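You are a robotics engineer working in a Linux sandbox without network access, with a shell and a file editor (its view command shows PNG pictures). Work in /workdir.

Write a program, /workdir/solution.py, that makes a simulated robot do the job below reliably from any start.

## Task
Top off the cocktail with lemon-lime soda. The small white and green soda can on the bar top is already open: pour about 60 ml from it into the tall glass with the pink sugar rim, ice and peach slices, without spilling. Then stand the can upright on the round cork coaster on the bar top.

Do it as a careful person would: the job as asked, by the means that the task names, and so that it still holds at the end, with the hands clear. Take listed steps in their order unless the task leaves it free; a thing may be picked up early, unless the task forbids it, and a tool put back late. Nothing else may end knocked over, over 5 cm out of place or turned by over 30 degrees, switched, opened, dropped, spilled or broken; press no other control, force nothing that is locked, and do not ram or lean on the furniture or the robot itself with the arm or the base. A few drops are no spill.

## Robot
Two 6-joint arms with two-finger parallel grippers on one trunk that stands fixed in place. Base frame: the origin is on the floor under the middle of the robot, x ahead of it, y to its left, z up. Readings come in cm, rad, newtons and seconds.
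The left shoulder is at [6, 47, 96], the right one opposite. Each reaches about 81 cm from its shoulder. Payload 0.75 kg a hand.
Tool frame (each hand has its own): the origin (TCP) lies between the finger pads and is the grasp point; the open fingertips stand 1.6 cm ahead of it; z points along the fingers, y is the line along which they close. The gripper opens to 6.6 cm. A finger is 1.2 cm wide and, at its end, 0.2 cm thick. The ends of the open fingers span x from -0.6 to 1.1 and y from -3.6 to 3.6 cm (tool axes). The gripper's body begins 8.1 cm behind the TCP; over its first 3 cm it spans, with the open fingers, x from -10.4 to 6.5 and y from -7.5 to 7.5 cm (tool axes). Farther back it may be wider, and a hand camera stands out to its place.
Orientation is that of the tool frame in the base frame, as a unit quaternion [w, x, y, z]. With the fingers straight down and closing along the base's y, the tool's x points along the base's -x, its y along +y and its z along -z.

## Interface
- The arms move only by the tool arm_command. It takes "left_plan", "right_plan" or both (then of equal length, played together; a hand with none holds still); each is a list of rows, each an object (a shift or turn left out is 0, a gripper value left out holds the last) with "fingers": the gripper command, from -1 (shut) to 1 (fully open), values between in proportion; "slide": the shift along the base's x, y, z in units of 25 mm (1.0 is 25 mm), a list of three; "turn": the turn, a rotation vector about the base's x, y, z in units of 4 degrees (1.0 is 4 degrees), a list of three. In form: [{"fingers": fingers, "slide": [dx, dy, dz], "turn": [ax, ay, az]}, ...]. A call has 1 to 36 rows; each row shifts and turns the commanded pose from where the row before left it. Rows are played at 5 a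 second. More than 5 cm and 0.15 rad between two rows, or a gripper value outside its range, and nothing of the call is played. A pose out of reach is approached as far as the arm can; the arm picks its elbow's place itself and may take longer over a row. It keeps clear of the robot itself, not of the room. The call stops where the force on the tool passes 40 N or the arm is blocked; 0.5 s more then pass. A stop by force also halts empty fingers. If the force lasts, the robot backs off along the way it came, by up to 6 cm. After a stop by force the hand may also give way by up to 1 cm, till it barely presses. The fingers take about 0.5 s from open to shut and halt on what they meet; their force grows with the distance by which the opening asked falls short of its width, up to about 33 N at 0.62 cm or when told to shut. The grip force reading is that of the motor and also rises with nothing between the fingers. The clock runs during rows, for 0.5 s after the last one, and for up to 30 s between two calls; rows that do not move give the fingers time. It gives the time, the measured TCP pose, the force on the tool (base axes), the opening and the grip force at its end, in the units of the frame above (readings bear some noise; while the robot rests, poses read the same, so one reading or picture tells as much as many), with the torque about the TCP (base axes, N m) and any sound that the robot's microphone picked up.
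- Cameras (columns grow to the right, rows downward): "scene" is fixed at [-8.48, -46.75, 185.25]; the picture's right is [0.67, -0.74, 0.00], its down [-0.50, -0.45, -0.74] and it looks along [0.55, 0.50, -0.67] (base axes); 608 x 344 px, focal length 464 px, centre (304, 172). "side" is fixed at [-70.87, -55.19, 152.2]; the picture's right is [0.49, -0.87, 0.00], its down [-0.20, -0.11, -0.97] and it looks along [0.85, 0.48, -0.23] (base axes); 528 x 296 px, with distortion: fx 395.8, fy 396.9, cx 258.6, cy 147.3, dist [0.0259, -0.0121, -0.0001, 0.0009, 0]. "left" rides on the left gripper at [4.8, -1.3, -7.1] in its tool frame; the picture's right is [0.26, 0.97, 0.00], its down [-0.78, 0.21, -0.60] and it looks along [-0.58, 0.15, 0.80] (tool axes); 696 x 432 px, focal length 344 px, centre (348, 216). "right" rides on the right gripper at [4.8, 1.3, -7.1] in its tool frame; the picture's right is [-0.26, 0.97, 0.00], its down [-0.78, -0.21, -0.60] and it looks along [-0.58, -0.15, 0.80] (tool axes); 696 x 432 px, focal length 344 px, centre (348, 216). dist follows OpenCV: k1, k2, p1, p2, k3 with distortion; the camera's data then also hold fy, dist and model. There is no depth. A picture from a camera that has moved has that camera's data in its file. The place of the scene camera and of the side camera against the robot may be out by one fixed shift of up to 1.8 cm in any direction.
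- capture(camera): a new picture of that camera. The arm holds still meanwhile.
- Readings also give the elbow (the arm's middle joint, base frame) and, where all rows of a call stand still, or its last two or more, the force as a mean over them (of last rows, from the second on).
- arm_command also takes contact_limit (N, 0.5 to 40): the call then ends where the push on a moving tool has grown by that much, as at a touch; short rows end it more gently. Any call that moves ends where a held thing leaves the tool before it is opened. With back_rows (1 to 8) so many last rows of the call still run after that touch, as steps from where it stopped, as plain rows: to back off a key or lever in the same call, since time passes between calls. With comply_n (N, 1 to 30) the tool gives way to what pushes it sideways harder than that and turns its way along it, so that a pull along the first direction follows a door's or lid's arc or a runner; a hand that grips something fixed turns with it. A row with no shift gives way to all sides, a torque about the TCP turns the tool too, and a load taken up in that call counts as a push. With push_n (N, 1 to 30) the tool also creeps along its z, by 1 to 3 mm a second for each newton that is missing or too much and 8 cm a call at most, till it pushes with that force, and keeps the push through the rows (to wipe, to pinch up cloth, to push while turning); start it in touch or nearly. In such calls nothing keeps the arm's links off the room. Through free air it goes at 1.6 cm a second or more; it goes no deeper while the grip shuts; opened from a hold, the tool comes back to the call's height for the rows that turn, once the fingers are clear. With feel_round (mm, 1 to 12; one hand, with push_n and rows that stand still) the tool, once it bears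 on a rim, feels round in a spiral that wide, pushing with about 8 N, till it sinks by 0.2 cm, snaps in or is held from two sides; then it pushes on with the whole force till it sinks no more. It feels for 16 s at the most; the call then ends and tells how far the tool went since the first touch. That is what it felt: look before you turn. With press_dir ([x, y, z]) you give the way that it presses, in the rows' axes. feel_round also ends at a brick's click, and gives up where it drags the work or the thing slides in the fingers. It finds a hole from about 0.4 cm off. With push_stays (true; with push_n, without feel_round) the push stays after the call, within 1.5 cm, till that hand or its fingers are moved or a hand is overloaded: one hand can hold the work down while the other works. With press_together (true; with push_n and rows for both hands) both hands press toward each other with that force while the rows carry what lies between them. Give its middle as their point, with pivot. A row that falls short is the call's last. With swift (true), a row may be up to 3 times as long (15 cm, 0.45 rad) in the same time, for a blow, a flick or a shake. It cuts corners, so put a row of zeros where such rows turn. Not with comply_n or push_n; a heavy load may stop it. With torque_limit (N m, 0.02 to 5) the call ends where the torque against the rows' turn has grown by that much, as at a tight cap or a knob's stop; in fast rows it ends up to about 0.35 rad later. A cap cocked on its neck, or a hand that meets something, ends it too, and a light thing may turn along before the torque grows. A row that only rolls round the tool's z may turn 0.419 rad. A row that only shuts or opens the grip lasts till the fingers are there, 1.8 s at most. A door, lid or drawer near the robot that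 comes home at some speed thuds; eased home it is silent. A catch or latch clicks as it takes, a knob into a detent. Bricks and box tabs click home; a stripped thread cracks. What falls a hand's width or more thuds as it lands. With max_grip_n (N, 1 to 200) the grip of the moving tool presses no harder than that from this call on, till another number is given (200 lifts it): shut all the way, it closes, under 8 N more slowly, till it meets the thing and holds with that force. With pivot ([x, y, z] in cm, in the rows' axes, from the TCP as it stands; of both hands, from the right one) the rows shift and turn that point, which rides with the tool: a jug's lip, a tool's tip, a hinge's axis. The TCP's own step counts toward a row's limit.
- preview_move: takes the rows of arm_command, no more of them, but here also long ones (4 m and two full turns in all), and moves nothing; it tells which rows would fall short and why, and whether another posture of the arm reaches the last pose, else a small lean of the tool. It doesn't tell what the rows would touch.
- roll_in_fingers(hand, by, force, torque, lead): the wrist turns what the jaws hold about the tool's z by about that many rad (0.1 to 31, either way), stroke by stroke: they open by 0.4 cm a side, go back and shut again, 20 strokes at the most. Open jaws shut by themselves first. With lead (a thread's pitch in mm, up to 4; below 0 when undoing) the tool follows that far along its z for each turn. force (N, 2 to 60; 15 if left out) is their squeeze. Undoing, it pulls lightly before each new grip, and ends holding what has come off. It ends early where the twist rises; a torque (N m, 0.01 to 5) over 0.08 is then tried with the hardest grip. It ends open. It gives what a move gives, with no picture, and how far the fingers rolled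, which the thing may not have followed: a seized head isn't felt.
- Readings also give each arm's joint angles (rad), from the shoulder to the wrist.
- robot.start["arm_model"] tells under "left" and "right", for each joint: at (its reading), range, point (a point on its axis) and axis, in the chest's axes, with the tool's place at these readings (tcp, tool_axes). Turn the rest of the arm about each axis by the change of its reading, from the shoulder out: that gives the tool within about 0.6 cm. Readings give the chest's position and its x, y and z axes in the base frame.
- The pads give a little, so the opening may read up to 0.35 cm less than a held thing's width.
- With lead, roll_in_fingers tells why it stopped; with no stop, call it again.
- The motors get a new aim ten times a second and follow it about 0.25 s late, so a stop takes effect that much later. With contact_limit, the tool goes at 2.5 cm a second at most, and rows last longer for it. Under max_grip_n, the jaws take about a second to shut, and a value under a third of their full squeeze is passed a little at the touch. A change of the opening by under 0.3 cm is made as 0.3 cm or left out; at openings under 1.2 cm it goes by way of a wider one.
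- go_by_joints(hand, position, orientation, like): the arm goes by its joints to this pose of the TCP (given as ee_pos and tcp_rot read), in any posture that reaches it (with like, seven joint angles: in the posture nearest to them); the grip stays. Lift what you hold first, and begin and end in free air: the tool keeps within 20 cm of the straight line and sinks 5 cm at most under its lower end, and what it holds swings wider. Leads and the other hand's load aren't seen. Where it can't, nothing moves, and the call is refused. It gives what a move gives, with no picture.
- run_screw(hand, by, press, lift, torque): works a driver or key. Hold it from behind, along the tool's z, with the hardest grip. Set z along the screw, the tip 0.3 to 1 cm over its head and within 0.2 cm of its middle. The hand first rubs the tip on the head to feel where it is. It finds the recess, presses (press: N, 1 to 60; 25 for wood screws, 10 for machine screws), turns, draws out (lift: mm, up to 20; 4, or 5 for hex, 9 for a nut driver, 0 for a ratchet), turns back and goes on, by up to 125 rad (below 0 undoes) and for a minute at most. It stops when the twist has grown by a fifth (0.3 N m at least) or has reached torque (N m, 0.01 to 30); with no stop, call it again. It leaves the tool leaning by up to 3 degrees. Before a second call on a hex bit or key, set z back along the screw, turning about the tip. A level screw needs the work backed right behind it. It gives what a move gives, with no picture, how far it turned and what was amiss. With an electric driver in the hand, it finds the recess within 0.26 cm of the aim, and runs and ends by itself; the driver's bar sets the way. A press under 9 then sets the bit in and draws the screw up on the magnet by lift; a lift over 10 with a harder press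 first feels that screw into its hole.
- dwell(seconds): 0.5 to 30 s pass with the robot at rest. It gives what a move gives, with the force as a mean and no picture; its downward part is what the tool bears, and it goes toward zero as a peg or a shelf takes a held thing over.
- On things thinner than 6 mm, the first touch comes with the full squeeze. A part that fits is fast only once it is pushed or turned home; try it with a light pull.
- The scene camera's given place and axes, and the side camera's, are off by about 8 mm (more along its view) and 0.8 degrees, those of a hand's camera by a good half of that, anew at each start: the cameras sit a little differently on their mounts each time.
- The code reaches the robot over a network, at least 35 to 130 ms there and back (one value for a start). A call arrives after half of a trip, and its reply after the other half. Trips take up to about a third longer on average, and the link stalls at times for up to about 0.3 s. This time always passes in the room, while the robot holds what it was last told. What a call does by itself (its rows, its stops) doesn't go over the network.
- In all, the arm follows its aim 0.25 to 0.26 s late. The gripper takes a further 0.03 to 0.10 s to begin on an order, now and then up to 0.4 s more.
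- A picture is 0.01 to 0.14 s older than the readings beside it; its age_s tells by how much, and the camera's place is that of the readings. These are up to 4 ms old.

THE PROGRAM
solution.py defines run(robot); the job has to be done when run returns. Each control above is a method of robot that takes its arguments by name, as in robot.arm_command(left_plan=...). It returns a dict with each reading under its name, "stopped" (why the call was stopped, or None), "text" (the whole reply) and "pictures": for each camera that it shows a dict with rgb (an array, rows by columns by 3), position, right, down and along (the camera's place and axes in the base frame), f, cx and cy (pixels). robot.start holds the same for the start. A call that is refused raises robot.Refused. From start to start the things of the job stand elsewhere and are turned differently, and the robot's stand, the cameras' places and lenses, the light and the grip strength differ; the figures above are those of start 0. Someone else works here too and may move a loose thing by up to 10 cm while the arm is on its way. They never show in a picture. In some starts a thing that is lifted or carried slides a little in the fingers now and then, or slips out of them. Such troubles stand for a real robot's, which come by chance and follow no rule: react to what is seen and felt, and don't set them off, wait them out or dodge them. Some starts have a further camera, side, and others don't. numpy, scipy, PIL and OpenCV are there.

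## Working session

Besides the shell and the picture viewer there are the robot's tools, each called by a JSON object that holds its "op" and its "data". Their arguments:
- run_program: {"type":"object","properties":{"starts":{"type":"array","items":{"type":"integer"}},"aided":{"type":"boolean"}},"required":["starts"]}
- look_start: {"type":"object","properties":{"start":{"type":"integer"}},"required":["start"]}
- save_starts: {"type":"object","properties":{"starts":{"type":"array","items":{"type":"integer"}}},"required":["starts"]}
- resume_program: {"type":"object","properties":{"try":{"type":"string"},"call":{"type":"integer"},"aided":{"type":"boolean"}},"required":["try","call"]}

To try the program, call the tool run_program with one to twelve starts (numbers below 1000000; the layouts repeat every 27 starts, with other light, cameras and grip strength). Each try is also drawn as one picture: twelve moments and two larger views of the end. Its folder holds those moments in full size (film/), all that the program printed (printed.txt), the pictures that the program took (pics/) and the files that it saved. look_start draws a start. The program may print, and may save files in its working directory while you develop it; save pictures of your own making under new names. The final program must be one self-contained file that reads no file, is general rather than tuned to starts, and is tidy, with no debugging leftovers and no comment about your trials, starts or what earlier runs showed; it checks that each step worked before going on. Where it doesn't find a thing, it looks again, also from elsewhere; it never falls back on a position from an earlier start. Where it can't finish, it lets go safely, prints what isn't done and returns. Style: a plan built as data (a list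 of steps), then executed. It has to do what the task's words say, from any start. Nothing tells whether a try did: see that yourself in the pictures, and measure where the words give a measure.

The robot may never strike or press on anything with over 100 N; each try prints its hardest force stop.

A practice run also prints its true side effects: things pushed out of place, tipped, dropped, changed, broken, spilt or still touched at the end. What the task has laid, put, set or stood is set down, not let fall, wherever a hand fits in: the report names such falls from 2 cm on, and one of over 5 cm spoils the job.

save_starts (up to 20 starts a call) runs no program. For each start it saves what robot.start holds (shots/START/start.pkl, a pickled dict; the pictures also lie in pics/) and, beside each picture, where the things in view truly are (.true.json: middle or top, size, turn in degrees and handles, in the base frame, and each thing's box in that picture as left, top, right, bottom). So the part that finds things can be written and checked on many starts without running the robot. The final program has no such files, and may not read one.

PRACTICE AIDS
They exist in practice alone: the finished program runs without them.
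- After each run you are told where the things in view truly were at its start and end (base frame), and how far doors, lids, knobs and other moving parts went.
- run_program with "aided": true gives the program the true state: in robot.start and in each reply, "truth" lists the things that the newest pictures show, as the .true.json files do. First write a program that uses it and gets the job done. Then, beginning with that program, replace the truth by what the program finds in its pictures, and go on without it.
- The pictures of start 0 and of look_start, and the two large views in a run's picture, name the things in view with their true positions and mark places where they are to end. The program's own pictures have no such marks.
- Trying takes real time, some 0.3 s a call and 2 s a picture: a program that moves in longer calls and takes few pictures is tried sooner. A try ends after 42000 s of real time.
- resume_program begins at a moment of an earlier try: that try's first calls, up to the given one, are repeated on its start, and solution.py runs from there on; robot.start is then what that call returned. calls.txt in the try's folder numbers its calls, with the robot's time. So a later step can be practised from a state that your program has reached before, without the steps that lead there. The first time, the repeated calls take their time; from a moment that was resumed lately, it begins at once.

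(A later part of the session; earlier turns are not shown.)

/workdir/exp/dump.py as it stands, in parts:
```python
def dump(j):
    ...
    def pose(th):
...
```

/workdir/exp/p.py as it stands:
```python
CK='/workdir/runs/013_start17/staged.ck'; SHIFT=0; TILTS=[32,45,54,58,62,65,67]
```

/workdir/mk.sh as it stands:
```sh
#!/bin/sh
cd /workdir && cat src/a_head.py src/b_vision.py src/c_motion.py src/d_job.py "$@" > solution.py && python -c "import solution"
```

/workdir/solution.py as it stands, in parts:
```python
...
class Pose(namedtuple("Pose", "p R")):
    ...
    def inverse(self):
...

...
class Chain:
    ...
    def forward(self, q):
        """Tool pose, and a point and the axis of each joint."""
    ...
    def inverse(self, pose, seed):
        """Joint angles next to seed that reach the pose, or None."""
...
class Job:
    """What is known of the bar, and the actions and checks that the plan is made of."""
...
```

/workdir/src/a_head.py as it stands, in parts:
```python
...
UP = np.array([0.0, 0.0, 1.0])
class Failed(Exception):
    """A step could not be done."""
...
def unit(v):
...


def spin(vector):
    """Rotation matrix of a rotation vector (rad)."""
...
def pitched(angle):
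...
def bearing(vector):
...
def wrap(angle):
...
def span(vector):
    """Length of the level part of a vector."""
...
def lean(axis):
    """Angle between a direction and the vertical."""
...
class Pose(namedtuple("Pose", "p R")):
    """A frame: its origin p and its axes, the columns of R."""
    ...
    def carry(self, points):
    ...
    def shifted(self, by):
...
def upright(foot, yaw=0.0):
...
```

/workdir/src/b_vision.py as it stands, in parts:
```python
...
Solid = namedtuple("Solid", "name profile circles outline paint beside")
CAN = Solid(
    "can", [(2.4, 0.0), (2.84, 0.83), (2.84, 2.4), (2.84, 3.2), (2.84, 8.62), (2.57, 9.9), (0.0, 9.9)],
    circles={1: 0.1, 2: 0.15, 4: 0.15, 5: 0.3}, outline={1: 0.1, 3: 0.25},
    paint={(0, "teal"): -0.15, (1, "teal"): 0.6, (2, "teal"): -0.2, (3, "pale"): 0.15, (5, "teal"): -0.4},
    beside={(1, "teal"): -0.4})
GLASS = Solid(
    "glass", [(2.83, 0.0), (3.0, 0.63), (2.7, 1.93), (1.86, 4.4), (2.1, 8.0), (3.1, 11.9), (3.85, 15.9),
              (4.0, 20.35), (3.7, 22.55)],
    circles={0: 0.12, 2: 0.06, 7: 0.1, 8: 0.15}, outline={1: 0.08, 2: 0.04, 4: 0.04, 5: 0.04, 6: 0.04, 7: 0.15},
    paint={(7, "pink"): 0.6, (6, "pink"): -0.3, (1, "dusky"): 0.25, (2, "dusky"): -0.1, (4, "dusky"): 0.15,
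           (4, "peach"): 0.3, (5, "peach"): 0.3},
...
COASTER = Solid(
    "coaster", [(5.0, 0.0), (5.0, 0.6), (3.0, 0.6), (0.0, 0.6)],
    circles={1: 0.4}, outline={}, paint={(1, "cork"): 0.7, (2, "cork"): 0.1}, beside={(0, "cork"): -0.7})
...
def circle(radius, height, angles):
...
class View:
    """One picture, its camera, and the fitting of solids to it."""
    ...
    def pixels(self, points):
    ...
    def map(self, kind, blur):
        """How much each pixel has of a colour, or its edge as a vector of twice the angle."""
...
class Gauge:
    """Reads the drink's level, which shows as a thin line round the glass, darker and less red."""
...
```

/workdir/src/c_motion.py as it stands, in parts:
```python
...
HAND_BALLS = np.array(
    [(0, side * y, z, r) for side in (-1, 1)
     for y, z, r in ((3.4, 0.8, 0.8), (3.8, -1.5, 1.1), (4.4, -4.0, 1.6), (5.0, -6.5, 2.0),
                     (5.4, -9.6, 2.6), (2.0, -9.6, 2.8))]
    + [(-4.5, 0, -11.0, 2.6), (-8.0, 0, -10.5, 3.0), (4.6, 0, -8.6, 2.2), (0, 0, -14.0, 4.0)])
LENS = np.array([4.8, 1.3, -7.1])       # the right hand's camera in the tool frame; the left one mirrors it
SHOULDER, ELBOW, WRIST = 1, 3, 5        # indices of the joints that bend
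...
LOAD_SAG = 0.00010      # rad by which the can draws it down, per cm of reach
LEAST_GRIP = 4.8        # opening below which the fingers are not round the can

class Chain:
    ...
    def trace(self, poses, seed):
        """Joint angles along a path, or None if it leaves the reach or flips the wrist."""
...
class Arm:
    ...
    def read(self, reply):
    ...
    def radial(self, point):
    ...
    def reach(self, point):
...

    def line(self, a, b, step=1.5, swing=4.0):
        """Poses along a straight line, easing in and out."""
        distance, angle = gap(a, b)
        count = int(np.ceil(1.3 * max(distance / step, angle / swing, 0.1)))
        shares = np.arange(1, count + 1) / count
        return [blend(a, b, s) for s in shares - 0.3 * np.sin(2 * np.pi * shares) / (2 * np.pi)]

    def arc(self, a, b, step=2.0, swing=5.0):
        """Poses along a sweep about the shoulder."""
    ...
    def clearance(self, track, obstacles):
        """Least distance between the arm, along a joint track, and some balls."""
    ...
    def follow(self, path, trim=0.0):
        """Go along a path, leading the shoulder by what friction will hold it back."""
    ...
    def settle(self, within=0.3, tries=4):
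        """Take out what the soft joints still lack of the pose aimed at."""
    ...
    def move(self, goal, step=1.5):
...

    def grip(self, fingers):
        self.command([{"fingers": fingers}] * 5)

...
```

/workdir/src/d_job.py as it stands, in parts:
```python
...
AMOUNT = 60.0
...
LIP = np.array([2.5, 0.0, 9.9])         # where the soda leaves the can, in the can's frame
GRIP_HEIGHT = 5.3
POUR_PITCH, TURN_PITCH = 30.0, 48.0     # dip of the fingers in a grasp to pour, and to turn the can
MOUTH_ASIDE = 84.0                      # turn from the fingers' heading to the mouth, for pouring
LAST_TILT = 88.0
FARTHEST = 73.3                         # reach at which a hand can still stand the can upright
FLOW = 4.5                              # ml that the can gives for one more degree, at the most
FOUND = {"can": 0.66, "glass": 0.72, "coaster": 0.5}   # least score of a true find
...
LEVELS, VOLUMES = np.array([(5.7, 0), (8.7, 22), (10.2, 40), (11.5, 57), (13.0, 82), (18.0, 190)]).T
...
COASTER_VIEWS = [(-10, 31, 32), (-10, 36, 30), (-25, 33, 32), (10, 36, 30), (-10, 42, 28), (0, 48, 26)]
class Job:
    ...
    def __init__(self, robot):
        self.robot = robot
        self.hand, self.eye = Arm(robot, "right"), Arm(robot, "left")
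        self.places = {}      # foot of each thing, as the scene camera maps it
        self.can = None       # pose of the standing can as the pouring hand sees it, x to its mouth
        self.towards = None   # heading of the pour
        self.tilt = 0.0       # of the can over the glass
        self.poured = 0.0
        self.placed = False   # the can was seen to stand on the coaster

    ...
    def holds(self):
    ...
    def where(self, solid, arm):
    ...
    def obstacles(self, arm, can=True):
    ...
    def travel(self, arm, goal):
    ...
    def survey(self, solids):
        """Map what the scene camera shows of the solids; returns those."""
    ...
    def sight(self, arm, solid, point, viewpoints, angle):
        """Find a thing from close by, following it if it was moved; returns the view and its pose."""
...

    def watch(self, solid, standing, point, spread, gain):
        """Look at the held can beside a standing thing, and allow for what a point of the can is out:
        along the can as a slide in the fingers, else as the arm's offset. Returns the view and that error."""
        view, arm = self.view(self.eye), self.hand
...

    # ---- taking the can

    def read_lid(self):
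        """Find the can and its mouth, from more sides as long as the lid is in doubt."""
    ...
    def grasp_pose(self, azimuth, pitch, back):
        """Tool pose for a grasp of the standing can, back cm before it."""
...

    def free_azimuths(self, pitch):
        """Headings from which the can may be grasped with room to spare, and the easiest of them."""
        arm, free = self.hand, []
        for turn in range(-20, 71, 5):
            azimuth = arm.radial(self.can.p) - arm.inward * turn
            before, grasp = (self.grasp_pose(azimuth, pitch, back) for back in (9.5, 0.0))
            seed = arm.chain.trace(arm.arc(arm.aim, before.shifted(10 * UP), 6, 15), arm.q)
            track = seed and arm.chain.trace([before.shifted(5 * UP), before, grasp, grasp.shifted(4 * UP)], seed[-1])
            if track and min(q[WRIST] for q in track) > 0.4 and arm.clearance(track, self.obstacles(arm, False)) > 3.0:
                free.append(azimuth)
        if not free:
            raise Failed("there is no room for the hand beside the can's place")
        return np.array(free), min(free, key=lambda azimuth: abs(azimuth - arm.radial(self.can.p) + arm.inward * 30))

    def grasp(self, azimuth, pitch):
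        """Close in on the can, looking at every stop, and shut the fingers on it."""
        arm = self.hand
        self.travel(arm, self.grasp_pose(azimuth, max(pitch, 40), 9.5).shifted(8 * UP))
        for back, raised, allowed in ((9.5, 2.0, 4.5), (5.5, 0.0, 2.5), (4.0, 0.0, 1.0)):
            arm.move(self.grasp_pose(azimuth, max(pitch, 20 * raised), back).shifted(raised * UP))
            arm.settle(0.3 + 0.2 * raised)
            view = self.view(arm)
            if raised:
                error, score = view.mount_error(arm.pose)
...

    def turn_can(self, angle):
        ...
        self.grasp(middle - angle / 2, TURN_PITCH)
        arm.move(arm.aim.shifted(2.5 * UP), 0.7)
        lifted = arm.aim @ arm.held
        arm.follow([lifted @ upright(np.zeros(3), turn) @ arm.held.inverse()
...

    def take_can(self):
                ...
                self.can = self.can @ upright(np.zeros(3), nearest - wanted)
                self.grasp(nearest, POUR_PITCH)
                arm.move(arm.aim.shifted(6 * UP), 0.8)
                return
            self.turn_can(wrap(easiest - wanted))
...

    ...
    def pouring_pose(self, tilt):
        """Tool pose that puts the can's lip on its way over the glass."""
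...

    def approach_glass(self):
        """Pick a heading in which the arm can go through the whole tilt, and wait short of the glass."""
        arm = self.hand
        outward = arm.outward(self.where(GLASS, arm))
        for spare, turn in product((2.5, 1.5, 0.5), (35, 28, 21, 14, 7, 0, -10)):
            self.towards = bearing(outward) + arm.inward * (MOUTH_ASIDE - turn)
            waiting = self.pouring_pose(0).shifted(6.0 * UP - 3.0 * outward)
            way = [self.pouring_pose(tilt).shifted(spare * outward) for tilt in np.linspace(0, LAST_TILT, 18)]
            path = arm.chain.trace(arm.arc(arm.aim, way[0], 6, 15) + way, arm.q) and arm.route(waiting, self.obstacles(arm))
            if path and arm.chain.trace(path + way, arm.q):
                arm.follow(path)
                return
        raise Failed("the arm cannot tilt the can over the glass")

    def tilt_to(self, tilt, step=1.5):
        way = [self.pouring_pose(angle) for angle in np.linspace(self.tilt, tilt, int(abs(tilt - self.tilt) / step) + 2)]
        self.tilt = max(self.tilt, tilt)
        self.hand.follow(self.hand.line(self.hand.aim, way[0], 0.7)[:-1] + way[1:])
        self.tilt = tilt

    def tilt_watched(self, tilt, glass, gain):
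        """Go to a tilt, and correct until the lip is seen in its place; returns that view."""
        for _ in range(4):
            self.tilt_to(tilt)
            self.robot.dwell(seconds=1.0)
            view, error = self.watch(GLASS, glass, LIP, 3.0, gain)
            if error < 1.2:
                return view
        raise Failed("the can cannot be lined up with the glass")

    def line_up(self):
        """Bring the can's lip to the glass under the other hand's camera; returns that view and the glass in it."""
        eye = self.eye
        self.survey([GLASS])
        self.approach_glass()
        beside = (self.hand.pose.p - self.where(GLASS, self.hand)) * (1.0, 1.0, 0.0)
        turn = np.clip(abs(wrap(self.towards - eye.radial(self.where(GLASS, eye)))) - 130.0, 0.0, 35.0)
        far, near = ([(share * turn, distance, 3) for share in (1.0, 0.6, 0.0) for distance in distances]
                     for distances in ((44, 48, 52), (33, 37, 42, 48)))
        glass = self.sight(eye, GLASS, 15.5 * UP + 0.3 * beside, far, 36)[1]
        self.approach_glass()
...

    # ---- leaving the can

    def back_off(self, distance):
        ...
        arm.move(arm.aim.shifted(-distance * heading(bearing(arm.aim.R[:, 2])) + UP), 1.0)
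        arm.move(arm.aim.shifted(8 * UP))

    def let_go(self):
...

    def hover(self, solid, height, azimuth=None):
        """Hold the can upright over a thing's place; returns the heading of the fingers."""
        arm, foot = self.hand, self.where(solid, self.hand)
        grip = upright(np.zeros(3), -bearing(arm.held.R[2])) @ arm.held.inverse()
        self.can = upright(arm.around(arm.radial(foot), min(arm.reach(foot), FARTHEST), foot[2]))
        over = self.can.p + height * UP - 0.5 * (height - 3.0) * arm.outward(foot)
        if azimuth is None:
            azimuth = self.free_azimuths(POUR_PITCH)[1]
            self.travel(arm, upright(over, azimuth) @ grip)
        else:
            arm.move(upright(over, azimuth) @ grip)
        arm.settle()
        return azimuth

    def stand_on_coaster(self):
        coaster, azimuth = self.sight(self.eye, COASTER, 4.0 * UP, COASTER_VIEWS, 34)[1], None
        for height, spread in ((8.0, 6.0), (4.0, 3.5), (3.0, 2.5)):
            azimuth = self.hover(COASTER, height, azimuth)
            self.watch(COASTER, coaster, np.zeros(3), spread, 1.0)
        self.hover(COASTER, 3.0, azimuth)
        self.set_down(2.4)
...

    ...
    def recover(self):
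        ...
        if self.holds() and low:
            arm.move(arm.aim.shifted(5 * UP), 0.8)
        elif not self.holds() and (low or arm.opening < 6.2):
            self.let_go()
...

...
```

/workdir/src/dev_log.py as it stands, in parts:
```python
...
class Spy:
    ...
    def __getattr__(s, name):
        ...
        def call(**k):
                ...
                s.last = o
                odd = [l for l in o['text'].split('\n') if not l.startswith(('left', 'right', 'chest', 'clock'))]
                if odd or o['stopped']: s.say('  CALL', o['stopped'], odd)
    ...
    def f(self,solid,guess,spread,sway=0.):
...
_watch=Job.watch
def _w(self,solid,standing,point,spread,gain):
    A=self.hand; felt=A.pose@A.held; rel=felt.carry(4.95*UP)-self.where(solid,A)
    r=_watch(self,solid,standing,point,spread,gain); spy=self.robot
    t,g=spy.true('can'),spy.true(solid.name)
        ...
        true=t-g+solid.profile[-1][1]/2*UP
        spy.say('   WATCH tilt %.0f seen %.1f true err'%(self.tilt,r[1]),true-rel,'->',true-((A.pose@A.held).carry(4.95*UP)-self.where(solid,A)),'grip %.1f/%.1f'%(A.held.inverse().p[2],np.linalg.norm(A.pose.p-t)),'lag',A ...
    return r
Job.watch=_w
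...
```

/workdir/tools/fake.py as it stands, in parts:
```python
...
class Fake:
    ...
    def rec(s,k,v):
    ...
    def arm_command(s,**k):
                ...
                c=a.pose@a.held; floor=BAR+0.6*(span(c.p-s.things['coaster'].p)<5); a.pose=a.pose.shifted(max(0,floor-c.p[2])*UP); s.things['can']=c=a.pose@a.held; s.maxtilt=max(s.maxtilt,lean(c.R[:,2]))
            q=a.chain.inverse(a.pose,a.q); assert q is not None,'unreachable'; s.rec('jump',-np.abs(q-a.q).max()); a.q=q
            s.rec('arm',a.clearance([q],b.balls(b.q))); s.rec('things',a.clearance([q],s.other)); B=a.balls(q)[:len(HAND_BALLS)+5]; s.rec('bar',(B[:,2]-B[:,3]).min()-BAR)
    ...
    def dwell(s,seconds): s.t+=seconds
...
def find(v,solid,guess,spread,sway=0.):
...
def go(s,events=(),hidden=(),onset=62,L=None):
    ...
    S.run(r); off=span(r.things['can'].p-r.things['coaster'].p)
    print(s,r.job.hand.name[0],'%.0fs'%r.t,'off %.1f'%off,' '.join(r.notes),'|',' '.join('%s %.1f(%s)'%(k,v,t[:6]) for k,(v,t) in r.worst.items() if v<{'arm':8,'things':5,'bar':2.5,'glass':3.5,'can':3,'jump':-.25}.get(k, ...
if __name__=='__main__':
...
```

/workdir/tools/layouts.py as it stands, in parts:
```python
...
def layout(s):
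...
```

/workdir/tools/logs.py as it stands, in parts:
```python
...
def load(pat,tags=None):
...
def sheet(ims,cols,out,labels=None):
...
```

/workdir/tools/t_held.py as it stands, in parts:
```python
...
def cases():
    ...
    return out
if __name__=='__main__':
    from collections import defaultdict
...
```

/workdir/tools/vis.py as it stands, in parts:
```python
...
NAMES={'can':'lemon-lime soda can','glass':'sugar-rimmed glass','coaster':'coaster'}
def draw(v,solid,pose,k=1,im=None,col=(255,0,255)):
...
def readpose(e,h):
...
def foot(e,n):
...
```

```bash
cd /workdir/tools && cat > t_held2.py <<'EOF'
from t_held import *
exec(open('/workdir/src/c_motion.py').read())
C=cases(); ims=[];lab=[]
pick=[c for c in C if c[0]=='022_start7' and c[1]['n'] in(105,113,128,143,164,185)]+[c for c in C if c[0]=='022_start8' and c[1]['n'] in(31,50,86)]+[c for c in C if c[0]=='013_start17'][::7]
for run,e,h in pick:
    v=View(e['pic']); tool=readpose(e,h); ax=tool.R@pitched(120).T@UP
    g=[f for f in e['fits'] if f[0]=='glass']; T=e['truth']; gp=v.find(GLASS,upright(foot(e,'glass')),(3,3,3),3)[0]
    mid=np.array(T[NAMES['can']]['centre'])+gp.carry(20*UP)-foot(e,'glass')-20*UP
    R=spin(np.cross(UP,ax)/max(np.linalg.norm(np.cross(UP,ax)),1e-6)*np.radians(lean(ax))); p=v.find(CAN,Pose(mid-4.95*ax,R),(.6,.6,.6),3)[0]
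    tool=Pose(p.carry(5.3*UP)+0.5*unit(tool.R[:,2]-ax*(ax@tool.R[:,2])),tool.R)
    im=draw(v,CAN,p,4)
    for b in HAND_BALLS:
        P=tool.carry(b[:3]-[0,np.sign(b[1])*.6*(b[2]>-8),0]); u=(v.pixels(P)+.5)*4; cv2.circle(im,(int(u[0]),int(u[1])),int(4*b[3]*v.focal/((P-v.camera.p)@v.camera.R[:,2])),(0,255,0),1)
    ims.append(cv2.getRectSubPix(im,(460,400),tuple(map(float,4*v.pixels(mid))))[::-1,::-1]); lab.append('%s %s tilt %d'%(run,e.get('n'),T[NAMES['can']]['tilt']))
sheet(ims,3,'a',lab)
EOF
python t_held2.py
```

```text
(no output)
```

View /workdir/view/a.png

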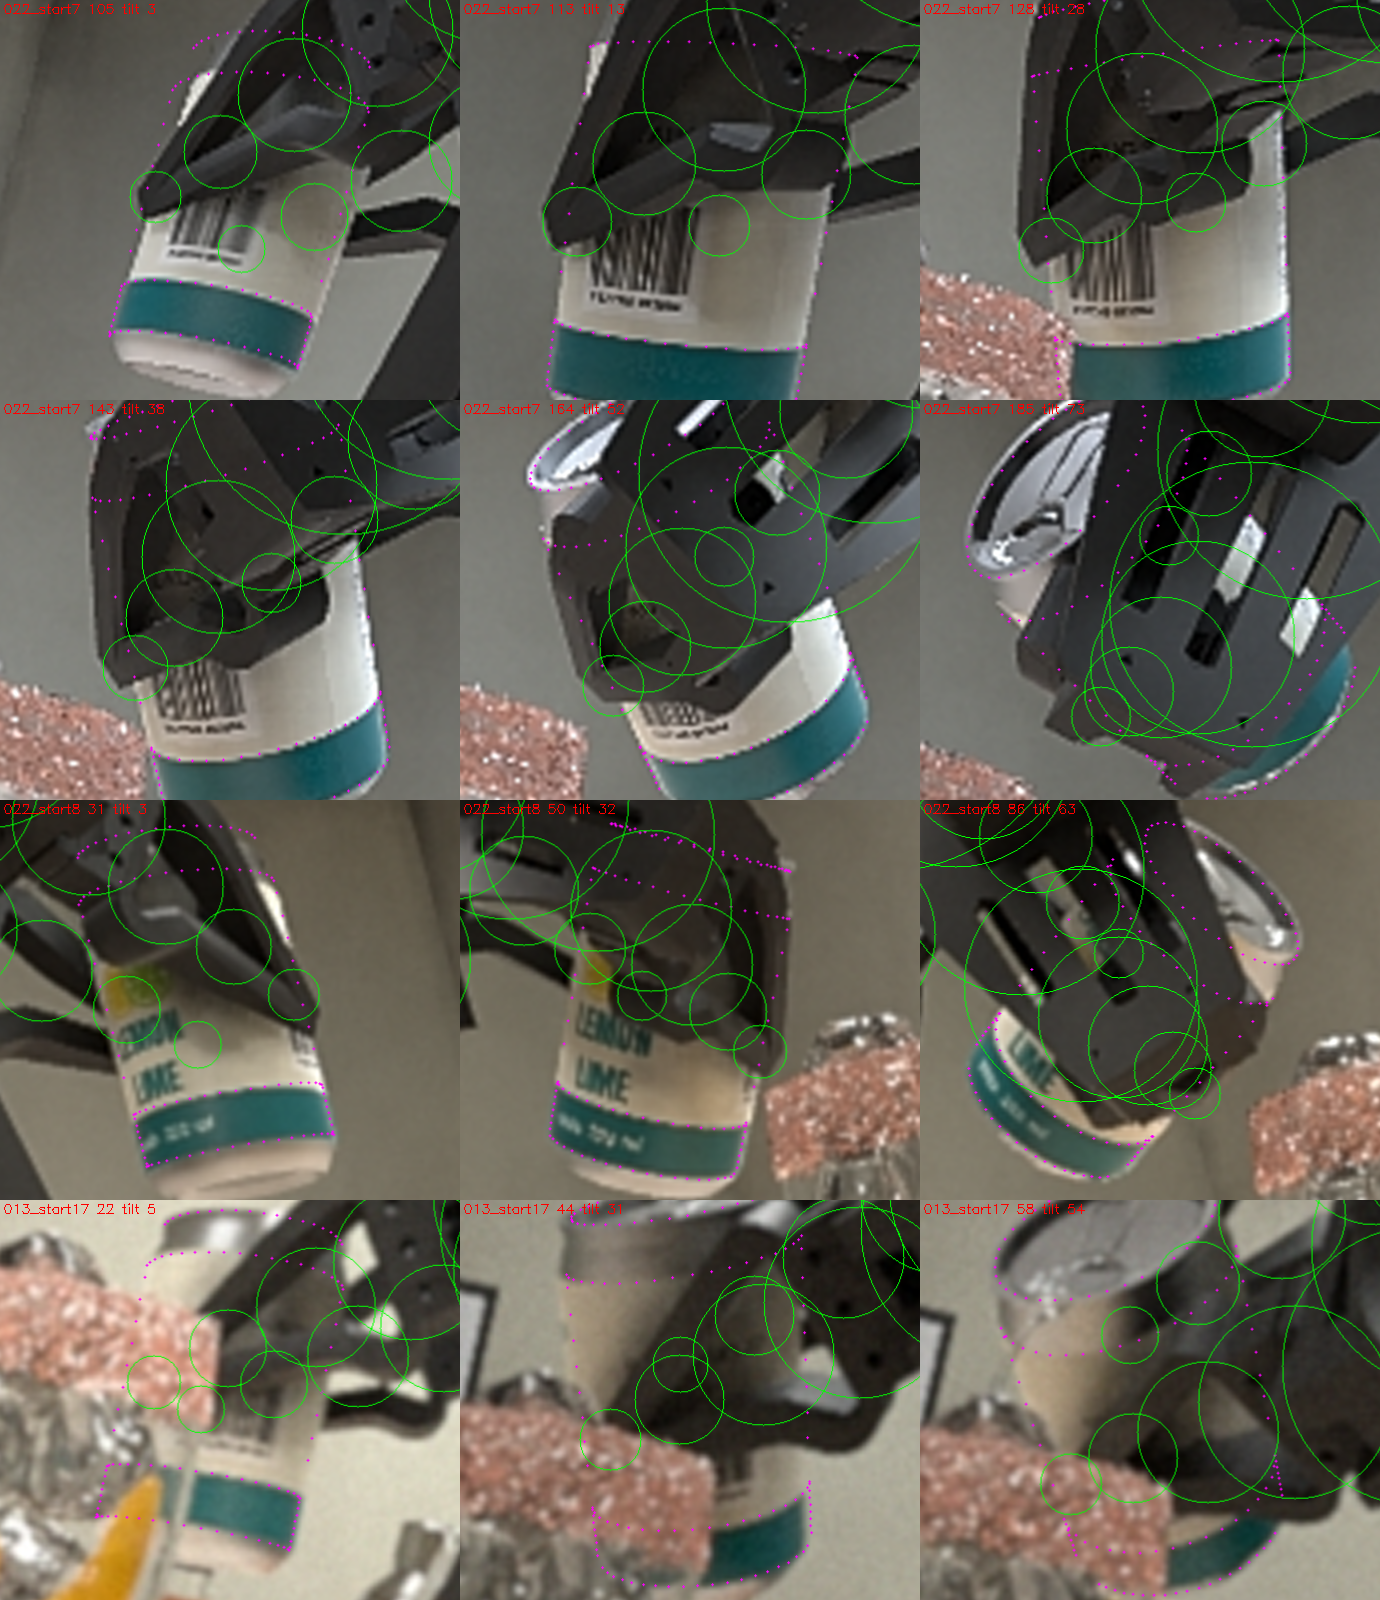

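```bash
cd /workdir/tools && cat > t_held3.py <<'EOF'
from t_held import *
import os
from multiprocessing import Pool
def prep(c):
    run,e,h=c; v=View(e['pic']); tool=readpose(e,h); ax=tool.R@pitched(120).T@UP; T=e['truth']
    gp=v.find(GLASS,upright(foot(e,'glass')),(3,3,3),3)[0]; gp=v.find(GLASS,gp,(1,1,1),2)[0]
    mid=gp.carry(np.array(T[NAMES['can']]['centre'])-foot(e,'glass')); ax=gp.R@ax
    R=spin(np.cross(UP,ax)/max(np.linalg.norm(np.cross(UP,ax)),1e-6)*np.radians(lean(ax)))
    return dict(run=run,n=e.get('n'),pic=e['pic'],mid=mid,ax=ax,R=R,tool=gp.R@tool.R,tilt=T[NAMES['can']]['tilt'],glass=tuple(gp),rel=abs(wrap(bearing(tool.R[:,2])-bearing(gp.p-v.camera.p))))
if __name__=='__main__':
    C=cases(); C=[c for i,c in enumerate(C) if c[0]!='022_start7' or i%2==0]
    with Pool(2) as p: D=p.map(prep,C)
    pickle.dump(D,open('held.pkl','wb')); print(len(D))
EOF
python t_held3.py
cat > t_held4.py <<'EOF'
from t_held import *
from multiprocessing import Pool
D=pickle.load(open('held.pkl','rb'))
PROF=[(2.4,0.0),(2.84,0.83),(2.84,2.4),(2.84,3.2),(2.84,4.6),(2.84,8.62),(2.57,9.9),(0.0,9.9)]
M={'cur':CAN,
'low':Solid('can',PROF,{0:0.05,1:0.15,2:0.25},{0:0.05,1:0.2,2:0.1,3:0.15},{(0,"teal"):-0.15,(1,"teal"):0.6,(2,"teal"):-0.2},{(1,"teal"):-0.4}),
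'lowE':Solid('can',PROF,{0:0.1,1:0.2,2:0.25},{0:0.1,1:0.3,2:0.15,3:0.2},{(0,"teal"):-0.1,(1,"teal"):0.3,(2,"teal"):-0.1},{(1,"teal"):-0.2}),
'mix':Solid('can',PROF,{0:0.05,1:0.15,2:0.2,6:0.15},{0:0.05,1:0.25,2:0.12,3:0.15},{(0,"teal"):-0.1,(1,"teal"):0.4,(2,"teal"):-0.1},{(1,"teal"):-0.25}),
}
def one(i):
    d=D[i]; v=View(d['pic']); rs=np.random.default_rng(i); los=unit(d['mid']-v.camera.p); out={}
    g=Pose(d['mid']-4.95*d['ax']+rs.uniform(-1.2,1.2,3),d['R'])
    for k,m in M.items():
        p,s=v.find(m,g,(3,3,3),SW); e=p.carry(4.95*UP)-d['mid']; out[k]=(e@los,np.linalg.norm(e-los*(e@los)),s)
    return out
SW=3
def report(R,keys):
    for name,sel in (('rel<42 t<45',lambda d:d['rel']<42 and d['tilt']<45),('rel<42 t>=45',lambda d:d['rel']<42 and d['tilt']>=45),('rel42-55 t<45',lambda d:42<=d['rel']<55 and d['tilt']<45),('rel42-55 t>=45',lambda d:42<=d['rel']<55 and d['tilt']>=45),('rel>55 t<45',lambda d:d['rel']>=55 and d['tilt']<45),('rel>55 t>=45',lambda d:d['rel']>=55 and d['tilt']>=45)):
        I=[i for i,d in enumerate(D) if sel(d)]; print(name,len(I))
        for k in keys if I else ():
            a=np.array([R[i][k] for i in I]); print('   %-6s depth mean %.2f sd %.2f max %.1f | lat rms %.2f max %.1f | score %.2f..%.2f'%(k,a[:,0].mean(),a[:,0].std(),np.abs(a[:,0]).max(),np.sqrt((a[:,1]**2).mean()),a[:,1].max(),a[:,2].min(),a[:,2].max()))
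if __name__=='__main__':
    print({d['run']:round(d['rel']) for d in D})
    with Pool(2) as p: R=p.map(one,range(len(D)))
    report(R,M)
EOF
time python t_held4.py
```

```text
200
{'013_start17': 67, '013_start3': 67, '013_start8': 55, '014_start17': 66, '015_start17': 66, '016_start17': 66, '017_start1': 62, '017_start7': 55, '019_start1': 59, '020_start17': 66, '022_start7': 66, '022_start8': 56}
rel<42 t<45 51
   cur    depth mean 0.53 sd 1.62 max 5.6 | lat rms 0.37 max 0.8 | score 0.61..1.01
   low    depth mean 0.72 sd 1.85 max 5.7 | lat rms 0.32 max 0.8 | score 0.43..1.18
   lowE   depth mean 0.51 sd 1.88 max 5.7 | lat rms 0.31 max 0.8 | score 0.37..1.14
   mix    depth mean 0.29 sd 1.67 max 5.7 | lat rms 0.31 max 0.8 | score 0.39..1.01
rel<42 t>=45 94
   cur    depth mean -0.29 sd 0.80 max 2.0 | lat rms 0.27 max 0.6 | score 0.48..0.97
   low    depth mean 0.62 sd 1.99 max 4.5 | lat rms 0.70 max 2.4 | score 0.29..1.13
   lowE   depth mean 0.04 sd 2.00 max 4.8 | lat rms 1.25 max 4.9 | score 0.28..1.12
   mix    depth mean -0.22 sd 1.14 max 4.5 | lat rms 0.66 max 2.9 | score 0.32..1.02
rel42-55 t<45 21
   cur    depth mean -0.33 sd 0.87 max 4.0 | lat rms 0.25 max 0.5 | score 0.51..1.03
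   low    depth mean 1.56 sd 2.21 max 4.4 | lat rms 0.44 max 0.6 | score 0.45..1.08
   lowE   depth mean 1.31 sd 2.35 max 4.9 | lat rms 0.46 max 0.7 | score 0.39..1.01
   mix    depth mean 0.37 sd 1.90 max 4.4 | lat rms 0.34 max 0.5 | score 0.41..0.97
rel42-55 t>=45 0
rel>55 t<45 34
   cur    depth mean -0.29 sd 0.72 max 2.3 | lat rms 0.68 max 2.9 | score 0.15..1.16
   low    depth mean 0.95 sd 1.78 max 4.5 | lat rms 0.69 max 3.1 | score 0.21..1.15
   lowE   depth mean 0.69 sd 1.88 max 4.9 | lat rms 0.72 max 3.2 | score 0.33..1.09
   mix    depth mean 0.60 sd 1.73 max 4.4 | lat rms 0.69 max 2.9 | score 0.25..1.04
rel>55 t>=45 0
real	4m26.201s
user	7m10.391s
sys	0m30.616s
```

```bash
cd /workdir/tools && cat > t_held5.py <<'EOF'
import os; os.environ['OMP_NUM_THREADS']='1'
from t_held4 import *
cv2.setNumThreads(1)
del M['low']
I=[i for i,d in enumerate(D) if d['run'] in('022_start7','022_start8','017_start1','013_start8','019_start1','017_start7','020_start17')]
with Pool(2) as p: R=dict(zip(I,p.map(one,I)))
for run in sorted({D[i]['run'] for i in I}):
    J=sorted([i for i in I if D[i]['run']==run],key=lambda i:D[i]['tilt']); J=J[::max(1,len(J)//20)]
    print(run); print('  tilt ',' '.join('%4d'%D[i]['tilt'] for i in J)); print('  rel  ',' '.join('%4d'%(abs(wrap(bearing(np.cross(UP,D[i]['ax']))-90-bearing(D[i]['glass'][0]-np.array(D[i]['pic']['position']))))) for i in J))
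    for k in M: print('  %-5s'%k,' '.join('%4.1f'%R[i][k][0] for i in J))
    print('  score',' '.join('%4.2f'%R[i]['cur'][2] for i in J))
EOF
time python t_held5.py
```

```text
013_start8
  tilt     2    2    2    2    2   14   24   29   33   37   41   44   47   50   53   55   59   62   64   68
  rel    101   91   93   87   93  156  149  147  148  147  146  145  145  145  145  145  145  144  144  144
  cur    1.2 -0.5 -0.7 -0.8 -0.8 -0.9 -0.5 -0.7 -0.1 -0.6 -0.5 -0.5 -0.5 -0.9 -1.6 -1.3 -1.1 -1.3 -1.3 -1.6
  lowE  -0.9 -0.1  2.3  0.4  1.2  2.5 -1.1 -0.6  1.0 -1.8  0.2  0.5  1.6  3.3  1.1  1.5  0.1 -1.8 -2.0  1.1
  mix    0.6 -0.6  3.1  0.3  1.5 -0.6 -0.3 -0.4  1.5 -0.5 -0.2 -0.2 -1.4 -0.9 -1.8  0.7  0.0 -0.1 -2.0  1.5
  score 0.56 0.78 0.80 0.76 0.74 0.76 0.64 0.67 0.63 0.68 0.76 0.82 0.78 0.70 0.65 0.63 0.56 0.55 0.51 0.49
017_start1
  tilt     4    4    4    4    4   11   19   23   27   31   35   39   42   45   48   51   54   57   60   62   64   66   68
  rel     21   29   27   43   58  133  135  136  136  135  135  135  134  135  135  135  135  135  136  136  135  135  136
  cur    0.5  0.9 -0.6 -0.1  1.5 -0.1  0.1 -0.4  0.0 -0.3 -0.1  0.5 -0.5 -0.7 -0.4 -0.6 -0.5 -0.6 -0.3 -0.2 -0.4 -0.8 -0.8
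  lowE  -0.3  0.0 -0.9 -0.8 -0.6 -0.3  2.2 -1.6  2.9  3.7  1.8  2.3  1.8  2.7  0.1 -2.0 -1.7 -1.4  2.0  3.3  1.5 -1.6  1.0
  mix    0.1  0.1 -0.8 -0.7 -0.5  0.0  0.3 -0.9 -0.1  0.0  0.8  2.1  1.3  2.0 -0.1 -0.7 -1.3 -1.0 -0.2  2.1 -0.9 -1.3 -0.4
  score 1.05 1.06 1.05 1.04 0.85 1.03 0.86 0.81 0.82 0.80 0.84 0.87 0.85 0.86 0.94 0.94 0.97 0.92 0.89 0.88 0.83 0.80 0.81
017_start7
  tilt     3    3    3    4   14   22   22   22
  rel    128  124  118  118  153  150  149  150
  cur   -0.5 -0.3 -0.7  0.7 -0.2  0.6 -4.0  0.0
  lowE  -0.1 -0.3 -1.5  1.4  3.6 -3.9 -4.4 -1.2
  mix   -0.4 -0.4 -0.8  1.1  3.9 -4.4 -4.4 -0.8
  score 1.13 1.16 0.82 0.81 0.68 0.51 0.53 0.53
019_start1
  tilt     4   27   42   51   55   59
  rel     30  135  135  135  135  135
  cur   -0.2 -0.6 -0.5 -0.7 -0.6 -0.5
  lowE  -1.0  4.0  3.1 -0.0 -0.5  1.7
  mix   -0.8 -0.6  2.7 -0.8 -0.7 -0.9
  score 1.08 0.84 0.90 0.97 0.97 0.92
020_start17
  tilt     4   29   42   51   55   59   62   64
  rel    102  147  148  149  148  148  148  148
  cur   -0.5 -0.1 -0.5 -0.5 -0.8 -0.3 -0.2 -1.8
  lowE   3.2  2.0  3.3 -2.7 -1.9  1.8 -1.4 -0.9
  mix   -0.1  0.5  2.9  0.1 -0.9 -0.1 -0.0 -0.8
  score 0.72 0.59 0.71 0.66 0.64 0.60 0.58 0.57
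022_start7
  tilt     2    3    5   14   22   25   28   32   35   38   39   42   46   49   53   56   59   60   64   67   73
  rel     69  105   80  120  125  126  122  124  123  124  120  122  123  124  121  123  122  120  120  120  122
  cur    0.0  3.3 -0.1  0.2  0.5  2.7 -0.1  2.5  3.4  1.6  1.3  1.1  0.4  1.8  0.7  0.5  0.2  1.5 -0.9  0.9 -0.2
  lowE  -0.7  1.4 -1.7 -0.5 -0.1  2.7  0.1  2.3  0.5  0.9 -0.1  0.6  1.0  0.8  2.1  0.5  2.9 -0.2  1.8  1.6 -0.5
  mix   -1.0  1.7 -1.7 -0.7  0.5  2.7  0.0  2.4  0.5  0.9  0.0  0.2  0.6  1.0 -0.1  0.4  2.0 -0.1  1.3  1.1  0.1
  score 0.95 0.91 0.15 0.89 0.90 0.92 0.86 0.93 0.89 0.90 0.93 0.94 0.94 0.94 0.88 0.95 0.91 0.89 0.90 0.88 0.57
022_start8
  tilt     2    2    3    3    3   13   22   25   28   32   32   35   38   39   42   45   49   52   56   60   61   63   64
  rel    106   78  116  117   99  131  126  125  125  124  123  124  123  124  123  122  122  121  122  122  122  121  122
  cur    5.3 -1.0 -1.5 -0.1  5.6 -1.1 -1.2 -1.5 -1.5  1.1  0.0  0.8 -2.1 -1.0 -0.7 -1.2 -1.0 -0.3 -1.0 -1.2 -1.1 -1.5 -0.8
  lowE   3.4 -1.4 -1.9 -1.7  5.7 -1.5 -1.7 -1.7 -1.5 -1.6 -1.7 -1.8 -1.9 -2.1 -1.7 -1.9 -1.5 -2.0 -2.0 -2.1 -1.9 -2.1 -1.1
  mix    4.1 -1.4 -1.9 -2.0  5.7 -1.3 -1.4 -1.5 -1.5 -1.8 -1.7 -1.6 -2.0 -1.4 -2.1 -1.4 -1.2 -1.7 -1.1 -1.2 -1.4 -1.4 -1.0
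  score 0.84 0.95 0.94 0.92 0.80 0.91 0.87 0.89 0.90 0.84 0.85 0.90 0.84 0.88 0.88 0.92 0.92 0.90 0.83 0.80 0.81 0.80 0.82
real	1m50.301s
user	3m8.021s
sys	0m15.383s
```

```bash
cd /workdir && python - <<'EOF'
import sys,types; sys.path.insert(0,'tools')
from solution import *
from layouts import layout
np.set_printoptions(precision=2,suppress=True,linewidth=200)
j=Job(types.SimpleNamespace(start=layout(0)['start'])); A=j.hand
print(A.chain.limits.T)
for e in (0,.3,.45,.6,.7,.8,.9,1.0):
    q=np.array([.3,.8,0,e,np.random.rand(),np.random.rand(),np.random.rand()]); T,P,ax=A.chain.forward(q); print(e,T.inverse().carry(P[4]),'%.2f'%np.linalg.norm(P[4]-A.shoulder))
EOF
```

```text
[[-3.05 -1.82  0.    0.03 -3.05 -1.83 -3.05]
 [ 3.05  1.22  0.    3.11  3.05  2.2   3.05]]
0 [ -0.01   0.   -19.97] 60.30
0.3 [ -0.    -0.   -19.97] 60.51
0.45 [ -0.01   0.   -19.97] 60.10
0.6 [ -0.    -0.   -19.97] 59.36
0.7 [ -0.01  -0.   -19.97] 58.67
0.8 [ -0.    -0.   -19.97] 57.85
0.9 [ -0.    -0.   -19.97] 56.87
1.0 [ -0.    -0.   -19.97] 55.76
```

```bash
cd /workdir && python - <<'EOF'
p='src/c_motion.py'; s=open(p).read()
s=s.replace('''    [(0, side * y, z, r) for side in (-1, 1)
     for y, z, r in ((3.4, 0.8, 0.8), (3.8, -1.5, 1.1), (4.4, -4.0, 1.6), (5.0, -6.5, 2.0),
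                     (5.4, -9.6, 2.6), (2.0, -9.6, 2.8))]
''','''    [(x, side * y, z, r) for side in (-1, 1)
     for x, y, z, r in ((0, 3.4, 0.8, 0.8), (0, 3.8, -1.5, 1.2), (0, 4.4, -4.0, 1.6), (0, 5.0, -6.5, 2.0),
                        (-2.0, 4.4, -5.0, 1.5), (0, 5.4, -9.6, 2.6), (0, 2.0, -9.6, 2.8))]
''')
s=s.replace('''LEAST_GRIP = 4.8 ''','''WRIST_BACK = 20.0       # distance from the fingers' grasp point to the wrist
STRETCH = 59.2          # from shoulder to wrist; a straighter arm reads its own friction as a collision
LEAST_GRIP = 4.8 ''')
s=s.replace('''    def line(self, a, b,''','''    def slack(self, pose):
        """How much farther out the hand could be without straightening the arm."""
        wrist = pose.carry(-WRIST_BACK * UP) - self.shoulder
        return np.sqrt(max(STRETCH ** 2 - wrist[2] ** 2, 0.0)) - span(wrist)

    def within_reach(self, pose):
        return pose.shifted(min(self.slack(pose), 0.0) * self.outward(pose.carry(-WRIST_BACK * UP)))

    def line(self, a, b,''')
s=s.replace('''    def grip(self, fingers):''','''    def lift(self, height, step=0.8):
        self.move(self.within_reach(self.aim.shifted(height * UP)), step)

    def grip(self, fingers):''')
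open(p,'w').write(s)

p='src/d_job.py'; s=open(p).read()
s=s.replace('''POUR_PITCH, TURN_PITCH = 30.0, 48.0     # dip of the fingers in a grasp to pour, and to turn the can
''','''POUR_PITCH, FAR_PITCH, TURN_PITCH = 30.0, 23.0, 48.0    # dip of the fingers to pour, to reach far, to turn the can
''')
s=s.replace('''FARTHEST = 73.3                         # reach at which a hand can still stand the can upright
''','')
s=s.replace('''        self.tilt = 0.0       # of the can over the glass
''','''        self.tilt = 0.0       # of the can over the glass
        self.steepest = 0.0   # the most it has been tilted
''')
a=s.index("    def watch(self"); b=s.index("    # ---- taking the can")
s=s[:a]+'''    def watch(self, view, solid, standing, point, spread, gain):
        """Find the held can by a standing thing, and allow for what a point of the can is out:
        as a slide in the fingers or as the arm's offset. Returns the size of that error."""
        arm = self.hand
        seen, score = view.find(solid, standing, (3.0, 3.0, 1.0), 1.0)
        if score < 0.8 * FOUND[solid.name] or span(seen.p - standing.p) > 1.5:
            raise Failed("the %s is not where it was" % solid.name)
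        frame, felt = standing @ upright(-self.where(solid, arm)), arm.pose @ arm.held
        can, score = view.find(CAN, frame @ felt, (spread,) * 3, 4.0)
        if score < 0.45:
            raise Failed("the can does not show by the %s" % solid.name)
        error = (frame.inverse() @ can).carry(point) - felt.carry(point)
        depth = unit(can.p - view.camera.p)     # the direction in which a picture tells least
        error += (0.5 * np.clip(error @ depth, -2.5, 2.5) - error @ depth) * depth
        slide = error @ felt.R[:, 2] * (error @ felt.R[:, 2] < -1.0)
        arm.held = arm.held @ upright(slide * UP)
        arm.offset = arm.offset - gain * (error - slide * felt.R[:, 2])
        return np.linalg.norm(error)

'''+s[b:]
a=s.index("    def free_azimuths"); b=s.index("    def grasp(self")
s=s[:a]+'''    def free_azimuths(self, pitch):
        """Headings from which the can may be grasped with room to spare, and the easiest of them."""
        arm, effort = self.hand, {}
        for turn in range(-20, 71, 5):
            azimuth = arm.radial(self.can.p) - arm.inward * turn
            before, grasp = (self.grasp_pose(azimuth, pitch, back) for back in (9.5, 0.0))
            way = [arm.within_reach(pose) for pose in (before.shifted(8 * UP), before, grasp, grasp.shifted(5 * UP))]
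            track = arm.chain.trace(arm.arc(arm.aim, way[0], 6, 15) + way, arm.q)
            if (track and arm.slack(grasp) > -3.0 * self.holds() and min(q[WRIST] for q in track[-3:]) > 0.4
                    and arm.clearance(track[-4:], self.obstacles(arm, can=False)) > 3.0):
                effort[azimuth] = abs(turn - 30) + 30.0 * max(3.0 - arm.slack(grasp), 0.0)
        if not effort:
            raise Failed("there is no room for the hand beside the can's place")
        return np.array(list(effort)), min(effort, key=effort.get)

'''+s[b:]
s=s.replace('''        arm.move(arm.aim.shifted(2.5 * UP), 0.7)
''','''        arm.lift(2.5)
''')
s=s.replace('''        arm = self.hand
        for _ in range(5):
            self.read_lid()
            free, easiest = self.free_azimuths(POUR_PITCH)
''','''        arm = self.hand
        far = arm.reach(self.where(GLASS, arm)) > 61.0 or arm.reach(self.where(COASTER, arm)) > 68.0
        pitch = FAR_PITCH if far else POUR_PITCH
        for _ in range(5):
            self.read_lid()
            free, easiest = self.free_azimuths(pitch)
''')
s=s.replace('''                self.grasp(nearest, POUR_PITCH)
                arm.move(arm.aim.shifted(6 * UP), 0.8)
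''','''                self.grasp(nearest, pitch)
                arm.lift(6.0)
''')
a=s.index("    def approach_glass"); b=s.index("    # ---- leaving the can")
s=s[:a]+'''    def approach_glass(self):
        """Pick a heading in which the arm can go through the whole tilt, and wait short of the glass."""
        arm, choices = self.hand, []
        outward = arm.outward(self.where(GLASS, arm))
        for turn in (35, 28, 21, 14, 7, 0, -10):
            self.towards = bearing(outward) + arm.inward * (MOUTH_ASIDE - turn)
            way = [self.pouring_pose(tilt) for tilt in np.linspace(0, LAST_TILT, 18)]
            waiting = arm.within_reach(way[0].shifted(6.0 * UP - 3.0 * outward))
            if arm.chain.trace(arm.arc(arm.aim, waiting, 6, 15) + way, arm.q):
                choices.append((min(3.0, *map(arm.slack, way)), turn, self.towards, waiting))
        if not choices:
            raise Failed("the arm cannot tilt the can over the glass")
        self.towards, waiting = max(choices)[2:]
        self.travel(arm, waiting)

    def tilt_to(self, tilt, step=1.5):
        way = [self.pouring_pose(angle) for angle in np.linspace(self.tilt, tilt, int(abs(tilt - self.tilt) / step) + 2)]
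        self.tilt, self.steepest = max(self.tilt, tilt), max(self.steepest, tilt)
        self.hand.follow(self.hand.line(self.hand.aim, way[0], 0.7)[:-1] + way[1:])
        self.tilt = tilt

    def line_up(self):
        """Bring the can beside the glass under the other hand's camera; returns that view and the glass in it."""
        eye = self.eye
        self.survey([GLASS])
        self.approach_glass()
        beside = (self.hand.pose.p - self.where(GLASS, self.hand)) * (1.0, 1.0, 0.0)
        turn = np.clip(abs(wrap(self.towards - eye.radial(self.where(GLASS, eye)))) - 143.0, -15.0, 30.0)
        far = [(turn - 20.0 + more, distance, 3) for more in (0, 10, 20) for distance in (44, 48, 52)]
        near = [(turn - less, distance, 3) for less in (0, 8, 16) for distance in (33, 37, 42, 48)]
        glass = self.sight(eye, GLASS, 15.5 * UP + 0.25 * beside, far, 36)[1]
        self.approach_glass()
        self.watch(self.view(eye), GLASS, glass, LIP, 6.0, 1.0)
        self.tilt_to(0.0)
        view, glass = self.sight(eye, GLASS, 15.5 * UP, near, 36)
        return view, view.find(GLASS, glass, (1.0, 1.0, 1.0), 2.0)[0]

    def pour(self):
        """Tilt step by step, ever more finely, until the level shows the amount; a lip out of place
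        is corrected before the can is tilted further."""
        view, glass = self.line_up()
        gauge, error, waits = Gauge(view, glass), 0.0, 0
        level = first = np.interp(self.poured, VOLUMES, LEVELS)
        dry = max(22.0, self.steepest - 6.0)
        while self.poured < AMOUNT - 2.0 and self.tilt < LAST_TILT:
            waits = (waits + 1) * (error > 1.2)
            if waits > 3:
                raise Failed("the can cannot be lined up with the glass")
            step = max(np.clip(0.9 * (AMOUNT - self.poured) / FLOW, 0.7, 3.5), min(dry - self.tilt, 11.0)) * (not waits)
            self.tilt_to(min(self.tilt + step, LAST_TILT))
            self.robot.dwell(seconds=1.0)
            view = self.view(self.eye)
            seen = gauge.level(view, level - 0.3)
            if seen is not None:
                level, self.poured = seen, np.interp(seen, LEVELS, VOLUMES)
            elif level > first + 0.5:
                self.poured += 0.8 * FLOW * step
            error = self.watch(view, GLASS, glass, LIP, 3.0, 0.8 if self.tilt < 25.0 else 0.5)
        self.tilt_to(0.0, 2.5)
        seen = gauge.level(self.view(self.eye), level - 0.3)
        if seen is not None:
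            self.poured = np.interp(seen, LEVELS, VOLUMES)

'''+s[b:]
s=s.replace("        arm.move(arm.aim.shifted(8 * UP))\n","        arm.lift(8.0, 1.5)\n")
a=s.index("    def hover(self"); b=s.index("        self.hover(COASTER, 3.0, azimuth)")
s=s[:a]+'''    def hover(self, solid, height, azimuth=None):
        """Hold the can upright over a thing's place; returns the heading of the fingers."""
        arm, self.can = self.hand, upright(self.where(solid, self.hand))
        grip, arrived = upright(np.zeros(3), -bearing(arm.held.R[2])) @ arm.held.inverse(), azimuth is not None
        if not arrived:
            azimuth = self.free_azimuths(lean(grip.R[:, 2]) - 90.0)[1]
        over = arm.within_reach(upright(self.can.p + height * UP, azimuth) @ grip)
        if arrived:
            arm.move(over)
        else:
            self.travel(arm, over)
        arm.settle()
        return azimuth

    def stand_on_coaster(self):
        coaster, azimuth = self.sight(self.eye, COASTER, 4.0 * UP, COASTER_VIEWS, 34)[1], None
        for height, spread in ((8.0, 6.0), (4.0, 3.5), (3.0, 2.5)):
            azimuth = self.hover(COASTER, height, azimuth)
            self.watch(self.view(self.eye), COASTER, coaster, np.zeros(3), spread, 1.0)
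'''+s[b:]
s=s.replace("            arm.move(arm.aim.shifted(5 * UP), 0.8)\n","            arm.lift(5.0)\n")
open(p,'w').write(s)

p='src/dev_log.py'; s=open(p).read()
s=s.replace("def _w(self,solid,standing,point,spread,gain):","def _w(self,view,solid,standing,point,spread,gain):").replace("r=_watch(self,solid,standing,point,spread,gain)","r=_watch(self,view,solid,standing,point,spread,gain)").replace("%(self.tilt,r[1])","%(self.tilt,r)")
s=s.replace("'lag',A.pose.p-A.aim.p)\n    return r","'F %.0f'%np.linalg.norm(spy.last[A.name+'_contact_force']),'elb %.2f'%A.q[3])\n    return r")
s=s.replace("l.startswith(('left', 'right', 'chest', 'clock'))","l.startswith(('left', 'right', 'chest', 'clock','stops so'))")
open(p,'w').write(s)
p='tools/fake.py'; s=open(p).read()
s=s.replace("s.rec('jump',","s.rec('elbow',q[3]); s.rec('wrist',q[5]); s.rec('jump',").replace("'jump':-.25}","'jump':-.3,'elbow':.75,'wrist':.3}").replace("'arm':8,","'arm':6,").replace("%s %.1f(%s)","%s %.2f(%s)")
open(p,'w').write(s)
EOF
./mk.sh && (time (python tools/fake.py 0 > /tmp/f0.txt & python tools/fake.py 1 > /tmp/f1.txt; wait)) 2>&1 | grep real; sort -n /tmp/f0.txt /tmp/f1.txt | sed 's/lgl+ lco. lca+ rgl+ rco+ rca+//'
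```

```text
real	0m44.859s
0 r 143s off 0.0  T T rel135 d33 | elbow 0.69(look_o) bar 1.79(let_go) 
1 r 118s off 0.0  T rel135 d33 |  
2 r 142s off 0.0  T T rel135 d33 | elbow 0.58(look_o) 
3 l 121s off 0.0  T rel135 d33 | elbow 0.38(grasp) 
4 r 145s off 0.0  T T rel135 d33 | elbow 0.44(look_o) 
5 r 120s off 0.0  T rel135 d33 |  
6 r 114s off 0.0  T rel135 d33 |  
7 r 127s off 0.2  T rel135 d33 | elbow 0.53(look_o) things 2.98(stand_) bar 1.79(let_go) 
8 l 102s off 0.0  rel135 d33 | elbow 0.33(read_l) arm 5.39(stand_) bar 1.79(let_go) 
9 r 92s off 0.0  rel135 d33 |  
10 r 144s off 0.0  T T rel135 d33 |  
11 r 98s off 0.0  rel135 d33 | bar 1.79(let_go) 
12 r 118s off 0.0  T rel135 d33 |  
13 r 121s off 0.0  T rel135 d33 | elbow 0.65(look_o) 
14 r 98s off 0.0  rel135 d33 | elbow 0.37(approa) 
15 r 99s off 0.0  rel135 d33 | elbow 0.74(look_o) 
16 r 120s off 0.0  T rel135 d33 |  
17 r 95s off 0.0  rel135 d33 |  
18 r 118s off 0.0  T rel135 d33 |  
19 r 113s off 0.0  T rel135 d33 |  
20 r 121s off 0.0  T rel135 d33 |  
21 r 141s off 0.0  T T rel135 d33 | elbow 0.68(look_o) 
22 r 120s off 0.0  T rel135 d33 |  
23 r 95s off 0.0  rel135 d33 |  
24 r 96s off 0.0  rel135 d33 |  
25 r 141s off 0.0  T T rel135 d33 | elbow 0.69(look_o) 
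26 r 117s off 0.0  T rel135 d33 | glass 3.27(turn_c) 
```

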